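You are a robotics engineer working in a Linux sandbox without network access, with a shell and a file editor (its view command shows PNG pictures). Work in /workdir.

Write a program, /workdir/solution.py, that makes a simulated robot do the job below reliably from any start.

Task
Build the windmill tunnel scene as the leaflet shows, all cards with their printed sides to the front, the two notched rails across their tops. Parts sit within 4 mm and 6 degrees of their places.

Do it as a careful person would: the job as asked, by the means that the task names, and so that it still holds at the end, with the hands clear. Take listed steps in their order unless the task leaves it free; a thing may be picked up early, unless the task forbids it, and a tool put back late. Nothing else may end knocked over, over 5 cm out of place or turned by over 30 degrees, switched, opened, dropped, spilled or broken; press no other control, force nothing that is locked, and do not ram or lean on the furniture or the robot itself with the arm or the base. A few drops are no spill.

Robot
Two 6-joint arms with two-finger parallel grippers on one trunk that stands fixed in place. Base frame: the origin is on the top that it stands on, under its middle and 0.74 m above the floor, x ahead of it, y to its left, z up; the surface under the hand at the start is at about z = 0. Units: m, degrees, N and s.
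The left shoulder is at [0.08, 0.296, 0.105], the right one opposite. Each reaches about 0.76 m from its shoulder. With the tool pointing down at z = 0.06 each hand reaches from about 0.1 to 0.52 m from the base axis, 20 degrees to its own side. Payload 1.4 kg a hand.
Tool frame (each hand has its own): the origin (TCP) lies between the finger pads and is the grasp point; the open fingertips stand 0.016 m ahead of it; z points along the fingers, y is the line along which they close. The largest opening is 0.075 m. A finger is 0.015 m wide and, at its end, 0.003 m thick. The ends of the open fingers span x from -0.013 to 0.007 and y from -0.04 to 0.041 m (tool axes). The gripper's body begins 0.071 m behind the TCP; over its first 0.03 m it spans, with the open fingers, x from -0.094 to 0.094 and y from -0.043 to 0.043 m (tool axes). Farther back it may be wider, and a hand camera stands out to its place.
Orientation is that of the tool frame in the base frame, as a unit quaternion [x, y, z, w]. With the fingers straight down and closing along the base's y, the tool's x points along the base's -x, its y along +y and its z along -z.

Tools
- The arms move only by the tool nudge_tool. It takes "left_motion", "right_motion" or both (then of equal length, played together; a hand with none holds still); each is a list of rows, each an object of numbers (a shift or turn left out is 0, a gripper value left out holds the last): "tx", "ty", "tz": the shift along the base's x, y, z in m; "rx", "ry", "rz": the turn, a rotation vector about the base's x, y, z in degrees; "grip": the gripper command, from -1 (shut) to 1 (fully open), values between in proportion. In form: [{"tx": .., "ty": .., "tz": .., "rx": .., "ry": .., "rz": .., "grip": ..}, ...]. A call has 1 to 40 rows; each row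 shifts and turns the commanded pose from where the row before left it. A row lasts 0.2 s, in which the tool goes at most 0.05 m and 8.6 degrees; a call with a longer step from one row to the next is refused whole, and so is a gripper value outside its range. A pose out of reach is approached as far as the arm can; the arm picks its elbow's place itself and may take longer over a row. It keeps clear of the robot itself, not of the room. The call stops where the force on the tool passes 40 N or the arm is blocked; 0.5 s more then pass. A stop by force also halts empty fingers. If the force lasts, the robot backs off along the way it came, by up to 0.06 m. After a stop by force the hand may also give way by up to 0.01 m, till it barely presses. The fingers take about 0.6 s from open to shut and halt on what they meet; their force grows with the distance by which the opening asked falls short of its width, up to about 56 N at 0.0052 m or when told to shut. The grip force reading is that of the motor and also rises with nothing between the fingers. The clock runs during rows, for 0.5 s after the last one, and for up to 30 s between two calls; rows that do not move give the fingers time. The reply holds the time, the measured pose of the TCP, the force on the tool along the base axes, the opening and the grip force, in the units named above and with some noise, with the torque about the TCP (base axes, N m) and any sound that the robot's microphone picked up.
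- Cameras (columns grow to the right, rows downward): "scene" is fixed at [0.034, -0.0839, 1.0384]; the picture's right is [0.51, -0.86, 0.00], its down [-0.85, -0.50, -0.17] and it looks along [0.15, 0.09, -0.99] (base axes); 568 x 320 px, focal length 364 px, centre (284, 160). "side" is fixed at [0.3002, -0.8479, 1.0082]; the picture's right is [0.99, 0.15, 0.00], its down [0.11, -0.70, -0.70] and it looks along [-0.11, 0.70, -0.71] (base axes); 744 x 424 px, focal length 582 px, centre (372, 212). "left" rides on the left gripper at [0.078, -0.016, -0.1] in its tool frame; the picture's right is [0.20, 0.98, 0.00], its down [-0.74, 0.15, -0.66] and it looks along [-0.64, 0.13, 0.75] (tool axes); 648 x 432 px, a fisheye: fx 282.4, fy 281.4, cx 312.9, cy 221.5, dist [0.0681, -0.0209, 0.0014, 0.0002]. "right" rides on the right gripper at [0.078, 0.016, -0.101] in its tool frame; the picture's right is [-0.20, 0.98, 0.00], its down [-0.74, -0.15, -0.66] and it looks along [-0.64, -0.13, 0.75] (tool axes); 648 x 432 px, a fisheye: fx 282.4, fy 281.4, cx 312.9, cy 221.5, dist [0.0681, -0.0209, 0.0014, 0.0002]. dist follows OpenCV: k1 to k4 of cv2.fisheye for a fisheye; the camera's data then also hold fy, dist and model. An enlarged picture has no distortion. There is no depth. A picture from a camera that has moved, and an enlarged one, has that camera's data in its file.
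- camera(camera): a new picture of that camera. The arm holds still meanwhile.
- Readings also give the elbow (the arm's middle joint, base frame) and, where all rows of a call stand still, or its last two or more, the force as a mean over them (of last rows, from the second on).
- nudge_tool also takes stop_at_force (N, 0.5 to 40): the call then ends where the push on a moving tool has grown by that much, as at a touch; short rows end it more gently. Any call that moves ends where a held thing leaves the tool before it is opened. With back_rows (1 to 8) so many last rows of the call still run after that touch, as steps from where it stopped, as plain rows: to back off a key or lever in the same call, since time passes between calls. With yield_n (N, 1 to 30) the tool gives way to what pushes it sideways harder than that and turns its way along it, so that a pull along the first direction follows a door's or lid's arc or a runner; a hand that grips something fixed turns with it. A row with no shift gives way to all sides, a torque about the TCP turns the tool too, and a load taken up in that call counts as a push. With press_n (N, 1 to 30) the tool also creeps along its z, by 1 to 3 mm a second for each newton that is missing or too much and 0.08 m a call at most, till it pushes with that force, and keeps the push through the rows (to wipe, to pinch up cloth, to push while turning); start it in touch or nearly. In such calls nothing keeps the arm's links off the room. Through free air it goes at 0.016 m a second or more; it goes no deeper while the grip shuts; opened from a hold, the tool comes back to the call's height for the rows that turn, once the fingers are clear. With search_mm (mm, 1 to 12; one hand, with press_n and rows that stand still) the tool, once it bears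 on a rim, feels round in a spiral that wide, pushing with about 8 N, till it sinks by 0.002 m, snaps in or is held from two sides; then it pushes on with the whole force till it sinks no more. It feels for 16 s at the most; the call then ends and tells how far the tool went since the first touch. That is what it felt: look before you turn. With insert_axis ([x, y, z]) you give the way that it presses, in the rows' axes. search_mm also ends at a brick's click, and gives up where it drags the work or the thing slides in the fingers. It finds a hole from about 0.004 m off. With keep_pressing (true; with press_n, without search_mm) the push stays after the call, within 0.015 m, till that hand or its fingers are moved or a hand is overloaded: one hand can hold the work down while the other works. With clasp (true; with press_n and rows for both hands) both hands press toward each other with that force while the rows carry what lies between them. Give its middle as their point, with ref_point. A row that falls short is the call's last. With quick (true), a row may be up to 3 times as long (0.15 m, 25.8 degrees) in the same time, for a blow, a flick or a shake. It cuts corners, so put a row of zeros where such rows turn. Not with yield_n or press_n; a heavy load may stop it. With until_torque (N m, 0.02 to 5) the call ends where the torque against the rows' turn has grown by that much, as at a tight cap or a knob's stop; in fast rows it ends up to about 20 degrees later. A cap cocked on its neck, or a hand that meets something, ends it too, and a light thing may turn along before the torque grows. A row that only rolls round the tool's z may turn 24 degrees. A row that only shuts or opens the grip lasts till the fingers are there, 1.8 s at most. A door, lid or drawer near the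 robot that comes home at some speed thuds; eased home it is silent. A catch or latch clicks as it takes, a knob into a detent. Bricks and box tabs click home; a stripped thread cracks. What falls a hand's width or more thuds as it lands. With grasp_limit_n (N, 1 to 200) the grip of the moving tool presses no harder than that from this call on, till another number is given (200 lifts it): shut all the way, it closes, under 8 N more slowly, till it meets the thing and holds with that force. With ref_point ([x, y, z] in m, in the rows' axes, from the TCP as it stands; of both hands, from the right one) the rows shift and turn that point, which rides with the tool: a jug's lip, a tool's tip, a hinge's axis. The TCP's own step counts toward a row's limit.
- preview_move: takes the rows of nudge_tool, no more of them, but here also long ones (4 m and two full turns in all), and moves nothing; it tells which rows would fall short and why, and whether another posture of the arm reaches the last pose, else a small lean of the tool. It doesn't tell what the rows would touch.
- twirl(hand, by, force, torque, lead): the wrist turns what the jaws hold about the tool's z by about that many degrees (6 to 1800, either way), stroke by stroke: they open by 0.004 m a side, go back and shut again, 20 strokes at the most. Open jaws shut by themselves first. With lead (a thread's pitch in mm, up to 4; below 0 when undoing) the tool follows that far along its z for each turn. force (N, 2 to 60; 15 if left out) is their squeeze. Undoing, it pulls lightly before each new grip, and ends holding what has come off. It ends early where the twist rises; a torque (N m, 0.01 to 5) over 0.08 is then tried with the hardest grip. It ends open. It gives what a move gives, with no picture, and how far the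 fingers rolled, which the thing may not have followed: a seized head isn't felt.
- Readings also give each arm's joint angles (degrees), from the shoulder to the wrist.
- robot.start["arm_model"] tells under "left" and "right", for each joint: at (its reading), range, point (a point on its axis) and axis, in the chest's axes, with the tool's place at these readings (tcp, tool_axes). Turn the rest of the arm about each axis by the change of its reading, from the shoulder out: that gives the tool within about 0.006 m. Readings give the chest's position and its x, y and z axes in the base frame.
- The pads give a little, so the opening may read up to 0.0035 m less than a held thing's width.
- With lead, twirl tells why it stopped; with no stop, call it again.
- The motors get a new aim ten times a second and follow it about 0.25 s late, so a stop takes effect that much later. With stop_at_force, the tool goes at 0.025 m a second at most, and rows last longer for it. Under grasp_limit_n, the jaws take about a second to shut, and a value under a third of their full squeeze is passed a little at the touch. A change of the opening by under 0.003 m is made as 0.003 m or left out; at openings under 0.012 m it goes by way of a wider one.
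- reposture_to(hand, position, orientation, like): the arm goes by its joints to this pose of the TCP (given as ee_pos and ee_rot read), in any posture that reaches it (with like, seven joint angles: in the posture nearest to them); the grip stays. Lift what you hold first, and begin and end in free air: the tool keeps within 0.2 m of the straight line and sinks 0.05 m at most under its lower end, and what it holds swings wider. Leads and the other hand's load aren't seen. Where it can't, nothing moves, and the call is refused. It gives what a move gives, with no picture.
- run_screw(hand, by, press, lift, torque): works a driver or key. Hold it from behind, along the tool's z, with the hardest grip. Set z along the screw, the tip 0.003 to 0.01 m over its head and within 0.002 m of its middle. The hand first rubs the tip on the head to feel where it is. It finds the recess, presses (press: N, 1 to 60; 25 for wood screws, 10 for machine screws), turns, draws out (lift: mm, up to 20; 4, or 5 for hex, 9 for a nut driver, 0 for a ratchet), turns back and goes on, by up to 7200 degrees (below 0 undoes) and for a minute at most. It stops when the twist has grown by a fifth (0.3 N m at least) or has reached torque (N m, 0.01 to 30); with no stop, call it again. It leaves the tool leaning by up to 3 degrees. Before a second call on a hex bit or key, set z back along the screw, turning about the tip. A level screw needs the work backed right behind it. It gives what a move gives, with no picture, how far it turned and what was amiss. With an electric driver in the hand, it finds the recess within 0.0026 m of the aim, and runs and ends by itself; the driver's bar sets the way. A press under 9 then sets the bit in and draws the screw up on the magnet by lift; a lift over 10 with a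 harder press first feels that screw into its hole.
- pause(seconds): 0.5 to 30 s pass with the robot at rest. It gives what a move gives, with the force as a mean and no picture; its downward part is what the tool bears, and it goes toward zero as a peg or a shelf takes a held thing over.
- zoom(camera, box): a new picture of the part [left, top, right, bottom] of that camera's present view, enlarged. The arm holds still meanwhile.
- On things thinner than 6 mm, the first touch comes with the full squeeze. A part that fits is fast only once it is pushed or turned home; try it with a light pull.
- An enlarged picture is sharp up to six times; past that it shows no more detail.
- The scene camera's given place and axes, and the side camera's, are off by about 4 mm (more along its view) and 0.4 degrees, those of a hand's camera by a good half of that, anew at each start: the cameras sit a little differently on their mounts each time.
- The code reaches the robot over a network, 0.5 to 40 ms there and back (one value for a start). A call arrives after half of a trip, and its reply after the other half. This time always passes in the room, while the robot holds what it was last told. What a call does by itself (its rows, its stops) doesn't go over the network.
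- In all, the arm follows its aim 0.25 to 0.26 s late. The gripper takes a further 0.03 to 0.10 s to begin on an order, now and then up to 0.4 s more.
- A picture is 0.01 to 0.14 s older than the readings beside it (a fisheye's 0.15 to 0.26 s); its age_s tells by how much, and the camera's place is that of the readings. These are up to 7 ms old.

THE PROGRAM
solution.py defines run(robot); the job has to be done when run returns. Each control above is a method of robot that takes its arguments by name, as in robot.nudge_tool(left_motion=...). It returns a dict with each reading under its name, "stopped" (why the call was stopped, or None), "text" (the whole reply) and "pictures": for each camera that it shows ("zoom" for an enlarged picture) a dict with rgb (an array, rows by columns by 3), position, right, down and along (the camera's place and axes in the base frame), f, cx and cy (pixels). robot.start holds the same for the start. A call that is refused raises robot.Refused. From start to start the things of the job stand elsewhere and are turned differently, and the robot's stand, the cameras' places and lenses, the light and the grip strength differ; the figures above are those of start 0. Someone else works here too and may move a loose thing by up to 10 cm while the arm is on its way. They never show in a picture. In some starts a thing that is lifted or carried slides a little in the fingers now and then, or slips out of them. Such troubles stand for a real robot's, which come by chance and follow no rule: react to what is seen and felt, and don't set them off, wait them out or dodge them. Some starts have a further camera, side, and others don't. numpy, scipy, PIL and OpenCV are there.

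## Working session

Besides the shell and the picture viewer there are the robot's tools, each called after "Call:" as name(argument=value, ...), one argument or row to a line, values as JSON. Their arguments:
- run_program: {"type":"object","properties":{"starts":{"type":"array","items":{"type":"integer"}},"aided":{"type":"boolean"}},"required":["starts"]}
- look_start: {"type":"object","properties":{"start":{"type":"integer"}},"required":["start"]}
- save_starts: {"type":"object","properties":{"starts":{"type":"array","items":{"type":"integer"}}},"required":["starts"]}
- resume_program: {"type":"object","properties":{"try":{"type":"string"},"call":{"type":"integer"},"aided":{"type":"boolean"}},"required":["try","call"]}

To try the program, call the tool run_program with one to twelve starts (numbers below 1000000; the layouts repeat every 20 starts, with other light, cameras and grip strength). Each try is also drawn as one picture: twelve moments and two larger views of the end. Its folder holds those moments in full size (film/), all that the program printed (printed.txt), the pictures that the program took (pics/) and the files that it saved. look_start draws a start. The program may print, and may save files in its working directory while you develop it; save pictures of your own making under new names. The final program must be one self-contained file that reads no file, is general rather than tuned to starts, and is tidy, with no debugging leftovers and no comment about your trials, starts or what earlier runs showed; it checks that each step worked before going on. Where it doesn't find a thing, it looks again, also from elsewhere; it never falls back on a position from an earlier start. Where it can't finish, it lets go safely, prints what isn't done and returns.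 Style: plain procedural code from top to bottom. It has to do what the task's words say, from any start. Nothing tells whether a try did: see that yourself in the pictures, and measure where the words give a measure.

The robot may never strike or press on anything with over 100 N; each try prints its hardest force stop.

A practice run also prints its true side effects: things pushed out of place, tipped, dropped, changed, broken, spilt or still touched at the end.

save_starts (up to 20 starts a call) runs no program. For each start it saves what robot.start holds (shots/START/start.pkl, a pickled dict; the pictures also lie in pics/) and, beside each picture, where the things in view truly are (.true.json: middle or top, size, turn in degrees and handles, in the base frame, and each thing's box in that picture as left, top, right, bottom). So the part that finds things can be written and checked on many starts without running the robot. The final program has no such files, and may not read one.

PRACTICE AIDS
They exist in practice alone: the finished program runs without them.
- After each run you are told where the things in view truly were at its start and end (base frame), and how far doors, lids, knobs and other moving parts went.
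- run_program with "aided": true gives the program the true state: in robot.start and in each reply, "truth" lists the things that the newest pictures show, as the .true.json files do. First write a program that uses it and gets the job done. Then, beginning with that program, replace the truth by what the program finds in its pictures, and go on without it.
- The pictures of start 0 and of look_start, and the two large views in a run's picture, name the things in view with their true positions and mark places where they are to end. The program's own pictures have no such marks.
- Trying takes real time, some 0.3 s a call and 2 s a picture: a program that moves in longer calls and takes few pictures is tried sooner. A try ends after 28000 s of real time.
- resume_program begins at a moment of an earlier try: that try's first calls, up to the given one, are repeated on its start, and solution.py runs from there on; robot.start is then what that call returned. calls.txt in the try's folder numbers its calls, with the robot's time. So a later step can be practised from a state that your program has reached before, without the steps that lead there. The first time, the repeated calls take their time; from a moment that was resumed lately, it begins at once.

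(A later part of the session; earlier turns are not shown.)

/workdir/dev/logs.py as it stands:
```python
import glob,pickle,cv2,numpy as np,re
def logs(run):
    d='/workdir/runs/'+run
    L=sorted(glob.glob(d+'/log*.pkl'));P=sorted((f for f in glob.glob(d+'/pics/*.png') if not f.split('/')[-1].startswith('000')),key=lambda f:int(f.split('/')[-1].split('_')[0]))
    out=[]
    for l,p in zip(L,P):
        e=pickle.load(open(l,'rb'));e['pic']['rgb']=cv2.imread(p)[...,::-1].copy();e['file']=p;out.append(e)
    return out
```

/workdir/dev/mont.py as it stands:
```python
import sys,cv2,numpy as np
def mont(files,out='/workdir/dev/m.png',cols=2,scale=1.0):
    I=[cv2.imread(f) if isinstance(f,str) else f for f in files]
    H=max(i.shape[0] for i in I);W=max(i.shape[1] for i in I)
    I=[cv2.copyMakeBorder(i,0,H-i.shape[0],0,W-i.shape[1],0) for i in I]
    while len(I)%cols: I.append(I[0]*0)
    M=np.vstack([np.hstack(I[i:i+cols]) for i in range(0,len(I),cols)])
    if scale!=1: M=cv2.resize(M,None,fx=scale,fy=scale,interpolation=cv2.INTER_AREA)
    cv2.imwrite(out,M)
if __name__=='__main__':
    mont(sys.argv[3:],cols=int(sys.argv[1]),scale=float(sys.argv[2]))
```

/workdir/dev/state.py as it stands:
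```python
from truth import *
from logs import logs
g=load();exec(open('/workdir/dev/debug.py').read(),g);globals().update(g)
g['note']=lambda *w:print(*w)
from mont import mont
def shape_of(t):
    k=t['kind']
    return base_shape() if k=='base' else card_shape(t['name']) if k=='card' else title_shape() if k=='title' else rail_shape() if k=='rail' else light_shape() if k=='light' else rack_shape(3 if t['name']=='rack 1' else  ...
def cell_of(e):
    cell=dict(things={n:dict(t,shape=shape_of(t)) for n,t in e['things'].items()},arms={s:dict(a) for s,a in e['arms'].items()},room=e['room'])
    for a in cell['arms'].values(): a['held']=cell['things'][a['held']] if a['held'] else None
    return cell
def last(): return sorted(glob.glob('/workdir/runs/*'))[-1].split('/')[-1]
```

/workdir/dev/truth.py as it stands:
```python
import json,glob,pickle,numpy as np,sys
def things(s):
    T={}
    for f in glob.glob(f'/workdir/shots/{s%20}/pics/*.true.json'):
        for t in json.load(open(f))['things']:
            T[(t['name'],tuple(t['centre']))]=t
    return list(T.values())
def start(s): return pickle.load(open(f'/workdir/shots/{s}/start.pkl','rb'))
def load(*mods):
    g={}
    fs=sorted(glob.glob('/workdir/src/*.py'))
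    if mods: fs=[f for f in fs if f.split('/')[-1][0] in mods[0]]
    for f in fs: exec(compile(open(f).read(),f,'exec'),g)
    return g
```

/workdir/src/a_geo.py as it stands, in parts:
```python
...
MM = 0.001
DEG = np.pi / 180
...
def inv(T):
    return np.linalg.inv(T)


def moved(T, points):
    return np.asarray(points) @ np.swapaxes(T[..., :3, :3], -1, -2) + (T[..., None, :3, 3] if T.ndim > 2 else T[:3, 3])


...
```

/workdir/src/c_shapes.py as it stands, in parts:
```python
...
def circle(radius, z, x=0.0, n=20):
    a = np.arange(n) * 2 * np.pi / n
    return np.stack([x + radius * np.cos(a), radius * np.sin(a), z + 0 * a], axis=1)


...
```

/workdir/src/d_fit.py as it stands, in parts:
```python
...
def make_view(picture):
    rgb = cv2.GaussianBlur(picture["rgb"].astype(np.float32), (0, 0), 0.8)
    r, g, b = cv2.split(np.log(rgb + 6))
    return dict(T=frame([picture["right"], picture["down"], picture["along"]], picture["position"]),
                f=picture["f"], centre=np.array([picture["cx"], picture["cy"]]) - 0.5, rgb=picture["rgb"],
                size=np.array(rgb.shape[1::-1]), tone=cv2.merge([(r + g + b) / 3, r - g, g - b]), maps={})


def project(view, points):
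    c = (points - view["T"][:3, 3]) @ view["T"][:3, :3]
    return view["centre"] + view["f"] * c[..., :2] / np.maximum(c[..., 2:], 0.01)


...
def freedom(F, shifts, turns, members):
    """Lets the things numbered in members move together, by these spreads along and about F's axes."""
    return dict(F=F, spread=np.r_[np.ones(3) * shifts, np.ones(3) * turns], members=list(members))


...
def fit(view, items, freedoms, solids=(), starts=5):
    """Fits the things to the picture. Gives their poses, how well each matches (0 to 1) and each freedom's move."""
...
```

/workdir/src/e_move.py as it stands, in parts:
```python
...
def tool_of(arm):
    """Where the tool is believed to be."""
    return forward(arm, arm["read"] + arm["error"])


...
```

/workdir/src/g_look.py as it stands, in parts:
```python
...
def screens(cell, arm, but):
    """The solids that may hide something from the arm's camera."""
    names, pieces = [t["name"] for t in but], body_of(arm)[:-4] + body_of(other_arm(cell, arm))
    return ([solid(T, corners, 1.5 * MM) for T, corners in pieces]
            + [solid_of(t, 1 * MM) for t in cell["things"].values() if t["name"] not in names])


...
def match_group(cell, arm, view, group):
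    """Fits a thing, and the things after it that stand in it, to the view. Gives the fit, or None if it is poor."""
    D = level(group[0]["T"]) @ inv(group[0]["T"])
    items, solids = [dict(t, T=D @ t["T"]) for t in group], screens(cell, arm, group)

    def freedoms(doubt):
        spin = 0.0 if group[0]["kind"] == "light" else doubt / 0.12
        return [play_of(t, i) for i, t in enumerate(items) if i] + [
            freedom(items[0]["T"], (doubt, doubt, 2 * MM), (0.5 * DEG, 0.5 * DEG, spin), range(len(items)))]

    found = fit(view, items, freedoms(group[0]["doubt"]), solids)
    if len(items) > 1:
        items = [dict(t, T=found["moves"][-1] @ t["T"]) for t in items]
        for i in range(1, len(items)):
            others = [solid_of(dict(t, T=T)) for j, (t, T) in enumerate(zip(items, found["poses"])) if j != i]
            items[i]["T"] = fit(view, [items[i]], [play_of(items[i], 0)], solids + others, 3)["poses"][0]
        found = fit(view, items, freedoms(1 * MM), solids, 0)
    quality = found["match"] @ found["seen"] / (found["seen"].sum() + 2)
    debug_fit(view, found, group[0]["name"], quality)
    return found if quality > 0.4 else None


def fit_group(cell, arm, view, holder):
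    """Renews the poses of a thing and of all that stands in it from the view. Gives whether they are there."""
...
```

View /workdir/dev/m.png

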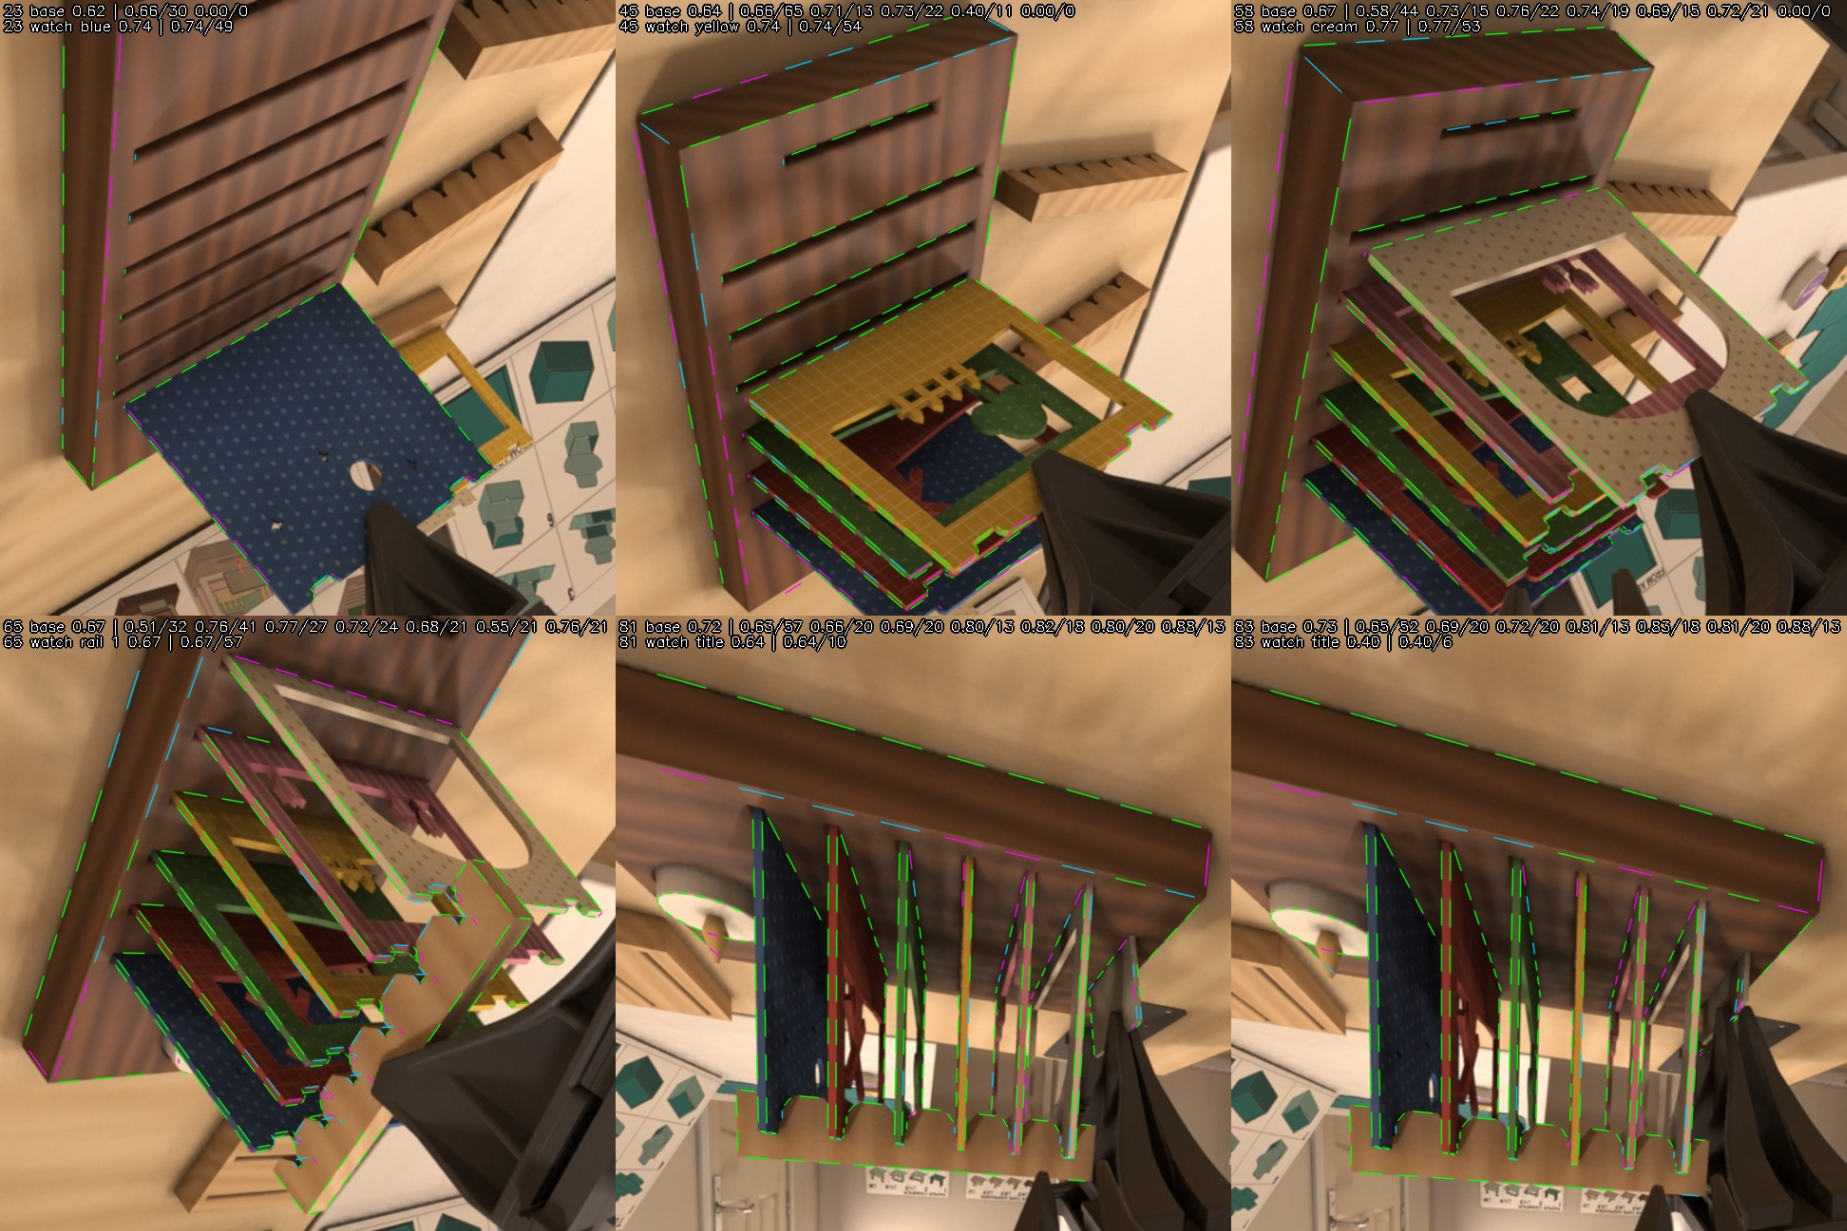

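```bash
cd /workdir/dev && cat >> state.py <<'E'
def rect(v,T,u,w,origin,ur,wr,s=6,grid=5):
    """rectified picture of the plane origin + a*u + b*w in frame T (mm)"""
    a,b=np.meshgrid(np.arange(ur[0],ur[1],1/s),np.arange(wr[1],wr[0],-1/s))
    P=(np.array(origin)+a[...,None]*u+b[...,None]*w)*MM
    uv=project(v,moved(T,P.reshape(-1,3))).reshape(a.shape+(2,)).astype(np.float32)
    im=cv2.remap(np.ascontiguousarray(v['rgb'][...,::-1]),uv,None,cv2.INTER_CUBIC)
    for i in range(-200,200,grid):
        for j in range(-200,200,grid):
            if grid: cv2.circle(im,(int(round((i-ur[0])*s)),int(round((wr[1]-j)*s))),1,(255,255,255) if i%(2*grid) or j%(2*grid) else (0,255,255),-1)
    return im
def replay(L,n):
    e=L[n-1];cell=cell_of(e);arm=cell['arms'][e['side']];v=make_view(e['pic']);v['T']=tool_of(arm)@arm['eye']
    return cell,arm,v
E
python3 - <<'E'
from state import *
g['debug_fit']=lambda *a:None
L=logs('015_start3')
out=[]
for n in (81,75,73):
    cell,arm,v=replay(L,n);th=cell['things']
    fit_group(cell,arm,v,th['base'])
    r=th['rail 1'] if n==81 else th['rail 2']
    if n==73:
        r['T']=fit(v,[r],[freedom(r['T'],3*MM,1*DEG,[0])],screens(cell,arm,[r]))['poses'][0]
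    sd=np.sign(moved(inv(r['T']),v['T'][:3,3])[1])
    out.append(rect(v,r['T'],X,Z,(0,6*sd,0),(-74,74),(-6,30),11))
mont(out,cols=1)
E
```

```text
(no output)
```

View /workdir/dev/m.png

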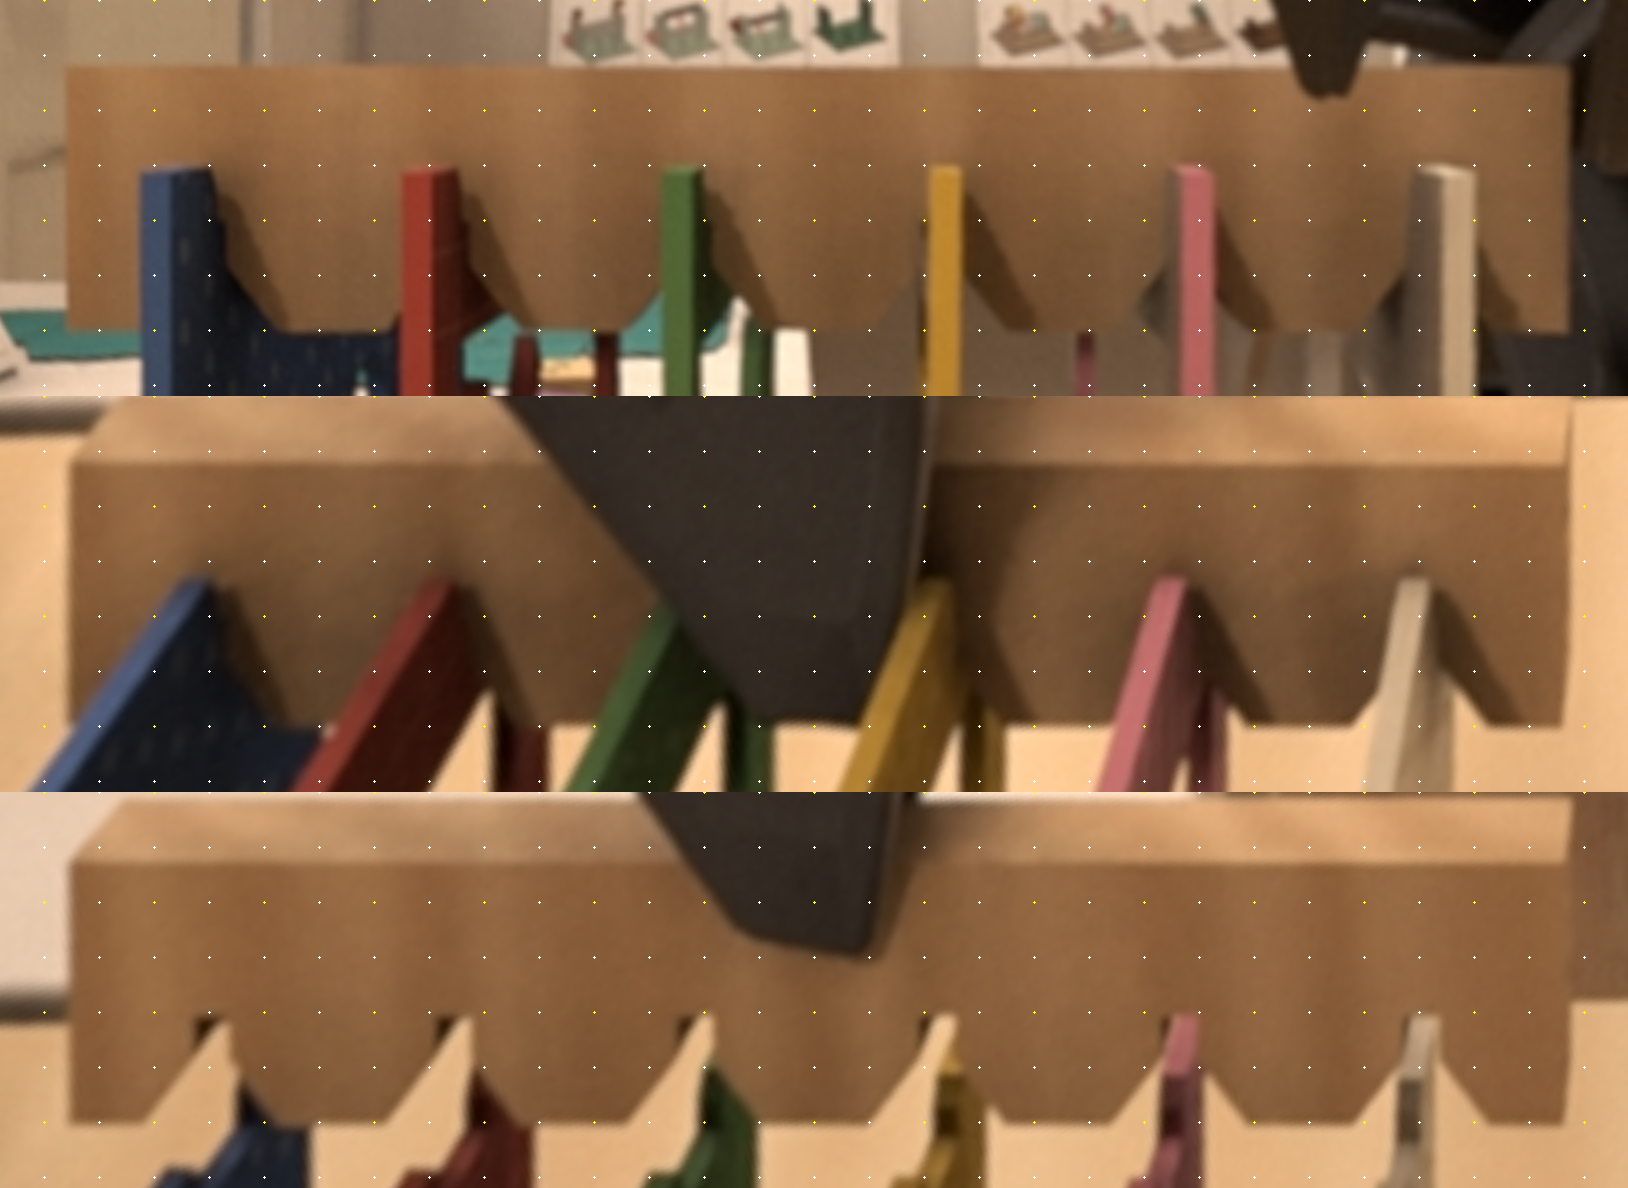

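```bash
cd /workdir && wc -l src/*.py dev/*.py && ls runs
```

```text
    87 src/a_geo.py
    62 src/b_arm.py
   131 src/c_shapes.py
   239 src/d_fit.py
   337 src/e_move.py
   196 src/g_look.py
   139 src/h_task.py
   151 src/i_do.py
    20 dev/aided.py
    41 dev/collect.py
    46 dev/debug.py
    13 dev/draw.py
    29 dev/feas.py
    23 dev/ident.py
    34 dev/kin.py
    12 dev/lay.py
    11 dev/lay20.py
    36 dev/lib0.py
    85 dev/lib1.py
     8 dev/logs.py
    11 dev/mont.py
    26 dev/state.py
     5 dev/sub.py
    15 dev/t1.py
    19 dev/t10.py
    25 dev/t11.py
    22 dev/t12.py
    24 dev/t13.py
    31 dev/t14.py
    17 dev/t15.py
    14 dev/t16.py
    25 dev/t17.py
    18 dev/t2.py
    12 dev/t3.py
    21 dev/t4.py
    35 dev/t5.py
    19 dev/t6.py
    16 dev/t7.py
    11 dev/t8.py
    17 dev/t9.py
    14 dev/truth.py
    31 dev/vis.py
    16 dev/x_hand.py
    22 dev/x_prev.py
  2166 total
002_start1
003_start1
004_start1
005_start2
006_start2
007_start2
008_start0
008_start17
009_start0
009_start5
009_start8
010_start0
011_start0
012_start0
013_start0
013_start3
014_start0
015_start0
015_start3
```

```bash
cd /workdir && cat src/a_geo.py src/b_arm.py src/c_shapes.py
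```

```text
"""Builds the windmill tunnel scene: tea light, six scene cards, two rails, title card.

The scene camera finds the parts roughly. A hand camera then fits the parts' known shapes to its
picture, which steers every grasp and every insertion and shows afterwards whether it worked.
Lengths are in metres and angles in radians; a pose is a 4 x 4 matrix.
"""
import cv2
import numpy as np
from scipy.optimize import least_squares
from scipy.spatial import ConvexHull
from scipy.spatial.transform import Rotation

MM = 0.001
DEG = np.pi / 180
X, Y, Z = np.eye(3)


# ---------------------------------------------------------------- poses

def shift(x=0.0, y=0.0, z=0.0):
    T = np.eye(4)
    T[:3, 3] = x, y, z
    return T


def turn(axis, angle, about=(0, 0, 0)):
    """Turn about a unit axis through a point; an array of angles gives an array of poses."""
    a = np.asarray(angle, float)[..., None, None]
    K = np.array([[0, -axis[2], axis[1]], [axis[2], 0, -axis[0]], [-axis[1], axis[0], 0]])
    T = np.zeros(a.shape[:-2] + (4, 4))
    T[..., :3, :3] = np.eye(3) + np.sin(a) * K + (1 - np.cos(a)) * (K @ K)
    T[..., :3, 3] = about - T[..., :3, :3] @ np.asarray(about, float)
    T[..., 3, 3] = 1
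    return T


def frame(axes, origin):
    """The pose with these x, y and z axes, made exactly square."""
    T = shift(*origin)
    T[:3, :3] = Rotation.from_matrix(np.array(axes, float).T).as_matrix()
    return T


def on_table(x, y, yaw):
    return shift(x, y) @ turn(Z, yaw)


def inv(T):
    return np.linalg.inv(T)


def moved(T, points):
    return np.asarray(points) @ np.swapaxes(T[..., :3, :3], -1, -2) + (T[..., None, :3, 3] if T.ndim > 2 else T[:3, 3])


def rotvec(T):
    return Rotation.from_matrix(T[..., :3, :3]).as_rotvec()


def yaw_of(T):
    return np.arctan2(T[1, 0], T[0, 0])


def level(T, height=0.0):
    return on_table(T[0, 3], T[1, 3], yaw_of(T)) @ shift(z=height)


def screw(d):
    """The pose for a shift and a rotation vector, six numbers."""
    T = shift(*d[:3])
    T[:3, :3] = cv2.Rodrigues(np.asarray(d[3:], float))[0]
    return T


def between(A, B, s):
    T = shift(*(A[:3, 3] + s * (B[:3, 3] - A[:3, 3])))
    T[:3, :3] = A[:3, :3] @ Rotation.from_rotvec(s * rotvec(inv(A) @ B)).as_matrix()
    return T


def unit(v):
    return v / (np.linalg.norm(v, axis=-1, keepdims=True) + 1e-12)


def wrap(angle):
    return (angle + np.pi) % (2 * np.pi) - np.pi


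# ---------------------------------------------------------------- arm kinematics

JOINTS = [0, 1, 3, 4, 5, 6]                             # the third of the seven readings is fixed
SQUARE = np.array([0, 0, 90, 90, 90, 0]) * DEG          # upper arm upright, tool straight down


def link_poses(arm, q):
    """For joint angles (..., 6): how each of the six links has moved from the model's posture."""
    T, links = np.eye(4), []
    for i in range(6):
        T = T @ turn(arm["axis"][i], q[..., i] - arm["at"][i], arm["point"][i])
        links.append(T)
    return links


def forward(arm, q):
    return link_poses(arm, q)[-1] @ arm["tool"]


def make_arm(start, side):
    """The arm's model, restated for the square posture."""
    model = start["arm_model"][side]
    chest = frame(start["chest axes"], start["chest position"])
    arm = dict(side=side, at=np.radians(model["at"])[JOINTS], limits=np.radians(model["range"])[JOINTS],
               axis=unit(np.array(model["axis"])[JOINTS] @ chest[:3, :3].T),
               point=moved(chest, np.array(model["point"])[JOINTS]),
               tool=chest @ frame(model["tool_axes"], model["tcp"]))
    links = link_poses(arm, SQUARE)
    arm.update(command=arm["at"].copy(), at=SQUARE, tool=links[-1] @ arm["tool"],
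               axis=np.array([np.round(T[:3, :3] @ a) for T, a in zip(links, arm["axis"])]),
               point=np.array([moved(T, p) for T, p in zip(links, arm["point"])]))
    arm["tool"][:3, :3] = np.round(arm["tool"][:3, :3])
    arm["point"][:, 1] = arm["tool"][1, 3] = arm["point"][0, 1]
    arm["point"][5, 2] = arm["point"][4, 2]
    return arm


def inverse(arm, T):
    """Joint angles for tool poses (..., 4, 4), whatever their limits; NaN where the arm is too short."""
    foot, shoulder, elbow, pitch, _, wrist = arm["point"]
    sign = arm["axis"].sum(axis=1)
    w = T[..., :3, :3] @ moved(inv(arm["tool"]), wrist) + T[..., :3, 3] - foot
    azimuth = np.arctan2(w[..., 1], w[..., 0])
    R = turn(Z, -azimuth)[..., :3, :3] @ T[..., :3, :3] @ arm["tool"][:3, :3].T
    tip = np.arctan2(R[..., 0, 2], R[..., 2, 2])
    lean = np.arcsin(np.clip(-R[..., 1, 2], -1, 1))
    roll = np.arctan2(R[..., 1, 0], R[..., 1, 1])
    upper, fore, hand = [v[2] + 1j * v[0] for v in (elbow - shoulder, pitch - elbow, wrist - pitch)]
    goal = (w[..., 2] + foot[2] - shoulder[2] + 1j * (np.hypot(w[..., 0], w[..., 1]) + foot[0] - shoulder[0])
            - hand * np.exp(1j * tip))
    cosine = (abs(goal) ** 2 - abs(upper) ** 2 - abs(fore) ** 2) / (2 * abs(upper) * abs(fore))
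    bend = np.arccos(np.where(abs(cosine) < 1, cosine, np.nan)) - np.angle(fore / upper)
    lift = np.angle(goal) - np.angle(upper + fore * np.exp(1j * np.nan_to_num(bend)))
    return SQUARE + sign * np.stack([azimuth, lift, bend, tip - lift - bend, lean, roll], axis=-1)


def slack(arm, q):
    """How far the joints are from their nearest limit; negative beyond it."""
    room = np.minimum(q - arm["limits"][:, 0], arm["limits"][:, 1] - q)
    return np.nan_to_num(room, nan=-1.0).min(axis=-1)


# ---------------------------------------------------------------- the kit's shapes
# Every part has its origin in the middle of its underside, z up and x toward the back of the scene.

ORDER = ["blue", "red", "green", "yellow", "pink", "cream"]         # from the back slot forward
SLOT_X = dict(zip(ORDER + ["title"], np.array([44, 22, 0, -22, -44, -66, -95]) * MM))
BASE_TOP, BASE_FLOOR = 24 * MM, 8 * MM
RACK_TOP, RACK_FLOOR, RACK_PITCH = 19 * MM, 5 * MM, 36 * MM
CARD_W, CARD_H, CARD_T = 130 * MM, 116 * MM, 2.6 * MM
TITLE_W, TITLE_H, TITLE_T = 70 * MM, 36 * MM, 2 * MM
RAIL_L, RAIL_H, RAIL_T, RAIL_Y = 136 * MM, 24 * MM, 12 * MM, 45 * MM
LIGHT_R, LIGHT_H, RECESS_X, RECESS_R = 19 * MM, 17 * MM, 82 * MM, 19.7 * MM
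RECESS_FLOOR, RAIL_SEAT = 15 * MM, BASE_FLOOR + CARD_H - 14.5 * MM
CHAMFER = 1.5 * MM
OUTLINE, LIP = 0, 1             # kinds of edge: between two faces of a part, or round a dark opening


def box_corners(low, high):
    return np.array([[x, y, z] for x in (low[0], high[0]) for y in (low[1], high[1]) for z in (low[2], high[2])])


def prism_edges(ring, across, thickness, closed=True):
    """Edges (end, end, normal, normal, kind) of a flat part; its ring has the material on its left."""
    ring, half, edges = np.array(ring, float), across * thickness / 2, []
    sides = list(zip(ring, np.roll(ring, -1, axis=0)))[:None if closed else -1]
    normals = [unit(np.cross(b - a, across)) for a, b in sides]
    for i, (a, b) in enumerate(sides):
        edges += [(a + s * half, b + s * half, normals[i], s * across, OUTLINE) for s in (-1, 1)]
        if (closed or i) and np.cross(normals[i - 1], normals[i]) @ across > 0.4:
            edges.append((a - half, a + half, normals[i - 1], normals[i], OUTLINE))
    return edges


def block_edges(length, width, height):
    ring = [(x * length / 2, y * width / 2, height / 2) for x, y in ((-1, -1), (1, -1), (1, 1), (-1, 1))]
    return prism_edges(ring, Z, height)


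def lip_edges(ring):
    """Edges round an opening in a level top; the second normal points into the opening."""
    ring = np.array(ring, float)
    return [(a, b, Z, unit(np.cross(Z, b - a)), LIP) for a, b in zip(ring, np.roll(ring, -1, axis=0))]


def slot_edges(x, length, width, top):
    return lip_edges([(x + i * width / 2, j * length / 2, top - CHAMFER) for i, j in ((-1, -1), (1, -1), (1, 1), (-1, 1))])


def circle(radius, z, x=0.0, n=20):
    a = np.arange(n) * 2 * np.pi / n
    return np.stack([x + radius * np.cos(a), radius * np.sin(a), z + 0 * a], axis=1)


def make_shape(edges, low, high, colour, probes=(), piece=14 * MM):
    """Cuts the edges into short pieces. Probes are points that show the part's colour."""
    rows = []
    for a, b, n1, n2, kind in edges:
        n = max(1, round(np.linalg.norm(b - a) / piece))
        rows += [np.r_[a + (b - a) * (i + 0.5) / n, (b - a) / n / 2, n1, n2, kind] for i in range(n)]
    return dict(pieces=np.array(rows), low=np.array(low, float), high=np.array(high, float), colour=colour,
                probes=np.array(probes, float).reshape(-1, 3))


def base_shape():
    edges, probes = block_edges(0.218, 0.152, BASE_TOP), []
    for name, x in SLOT_X.items():
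        length, width = (TITLE_W, TITLE_T) if name == "title" else (CARD_W, CARD_T)
        edges += slot_edges(x, length + 1.6 * MM, width + 0.6 * MM, BASE_TOP)
    edges += lip_edges(circle(RECESS_R, BASE_TOP - CHAMFER, RECESS_X, 12))
    probes = [(x, y, BASE_TOP) for x in np.arange(-99, 100, 22) * MM for y in np.linspace(-70, 70, 5) * MM]
    shape = make_shape(edges, (-0.109, -0.076, 0), (0.109, 0.076, BASE_TOP), "brown", probes, 20 * MM)
    return {**shape, "floor": BASE_FLOOR, "card slots": [SLOT_X[name] for name in ORDER], "title slots": []}


def rack_shape(slots):
    """The rack with four slots has a short one in front, for the title card."""
    length, x = slots * RACK_PITCH - 8 * MM, (np.arange(slots) - (slots - 1) / 2) * RACK_PITCH
    shape = make_shape(block_edges(length, 0.148, RACK_TOP), (-length / 2, -0.074, 0), (length / 2, 0.074, RACK_TOP),
                       None, piece=18 * MM)
    return {**shape, "floor": RACK_FLOOR, "card slots": x[-3:], "title slots": x}


def card_shape(colour):
    w, h = CARD_W / 2, CARD_H
    notch = np.array([(8.5, 0), (6.5, 2), (6.5, 5), (-6.5, 5), (-6.5, 2), (-8.5, 0)]) * MM
    ring = [(-w, 0), (w, 0), (w, h)] + [(c + y, h - d) for c in (RAIL_Y, -RAIL_Y) for y, d in notch] + [(-w, h)]
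    probes = [(0, y * MM, h) for y in (-62, -56, *range(-34, 35, 5), 56, 62)]
    return make_shape(prism_edges([(0, y, z) for y, z in ring], X, CARD_T), (-CARD_T / 2, -w, 0), (CARD_T / 2, w, h),
                      colour, probes)


def title_shape():
    w, h = TITLE_W / 2, TITLE_H
    edges = prism_edges([(0, -w, 0), (0, w, 0), (0, w, h), (0, -w, h)], X, TITLE_T)
    return make_shape(edges, (-TITLE_T / 2, -w, 0), (TITLE_T / 2, w, h), "white",
                      [(0, y * MM, h - 2 * MM) for y in range(-30, 31, 6)], 8 * MM)


def rail_shape():
    notch = [(-5.5, 0), (-1.8, 5), (-1.8, 9.5), (1.8, 9.5), (1.8, 5), (5.5, 0)]
    ring = [(-68, 0)] + [(c + x, z) for c in range(-55, 56, 22) for x, z in notch] + [(68, 0), (68, 24), (-68, 24)]
    return make_shape(prism_edges([(x * MM, 0, z * MM) for x, z in ring], -Y, RAIL_T),
                      (-RAIL_L / 2, -RAIL_T / 2, 0), (RAIL_L / 2, RAIL_T / 2, RAIL_H), None, piece=12 * MM)


def light_shape():
    r = LIGHT_R
    return make_shape(prism_edges(circle(r * 1.01, LIGHT_H / 2), Z, LIGHT_H), (-r, -r, 0), (r, r, LIGHT_H), "white",
                      circle(r * 0.7, LIGHT_H, n=10), 20 * MM)


def thing(name, kind, shape, T, on=None):
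    """A part, with the name of the base or rack that it stands in, and how far off its pose may be."""
    return dict(name=name, kind=kind, shape=shape, T=T, on=on, doubt=6 * MM)


# The finger, seen from the side: distance from its tip, its thickness, and its far edge along the tool's x.
FINGER = np.array([[0, 2.5, -8], [12, 4.5, -19], [25, 7.5, -31], [35, 11, -39], [45, 15, -49], [57, 20, -62],
                   [70, 26, -94], [88, 28, -99]]) * MM
TIP = 16 * MM


def hand_hulls(opening):
    """Convex pieces of the gripper in the tool frame, as corner points."""
    hulls = [box_corners((-0.1, -0.047, -0.097), (0.007, 0.047, -0.073))]
    for s in (-1, 1):
        for part in (FINGER[:3], FINGER[2:6], FINGER[5:]):
            hulls.append(np.array([(x, s * (opening / 2 + y), TIP - d) for d, thick, far in part
                                   for x in (far, 7 * MM) for y in (0, thick)]))
    return hulls
```

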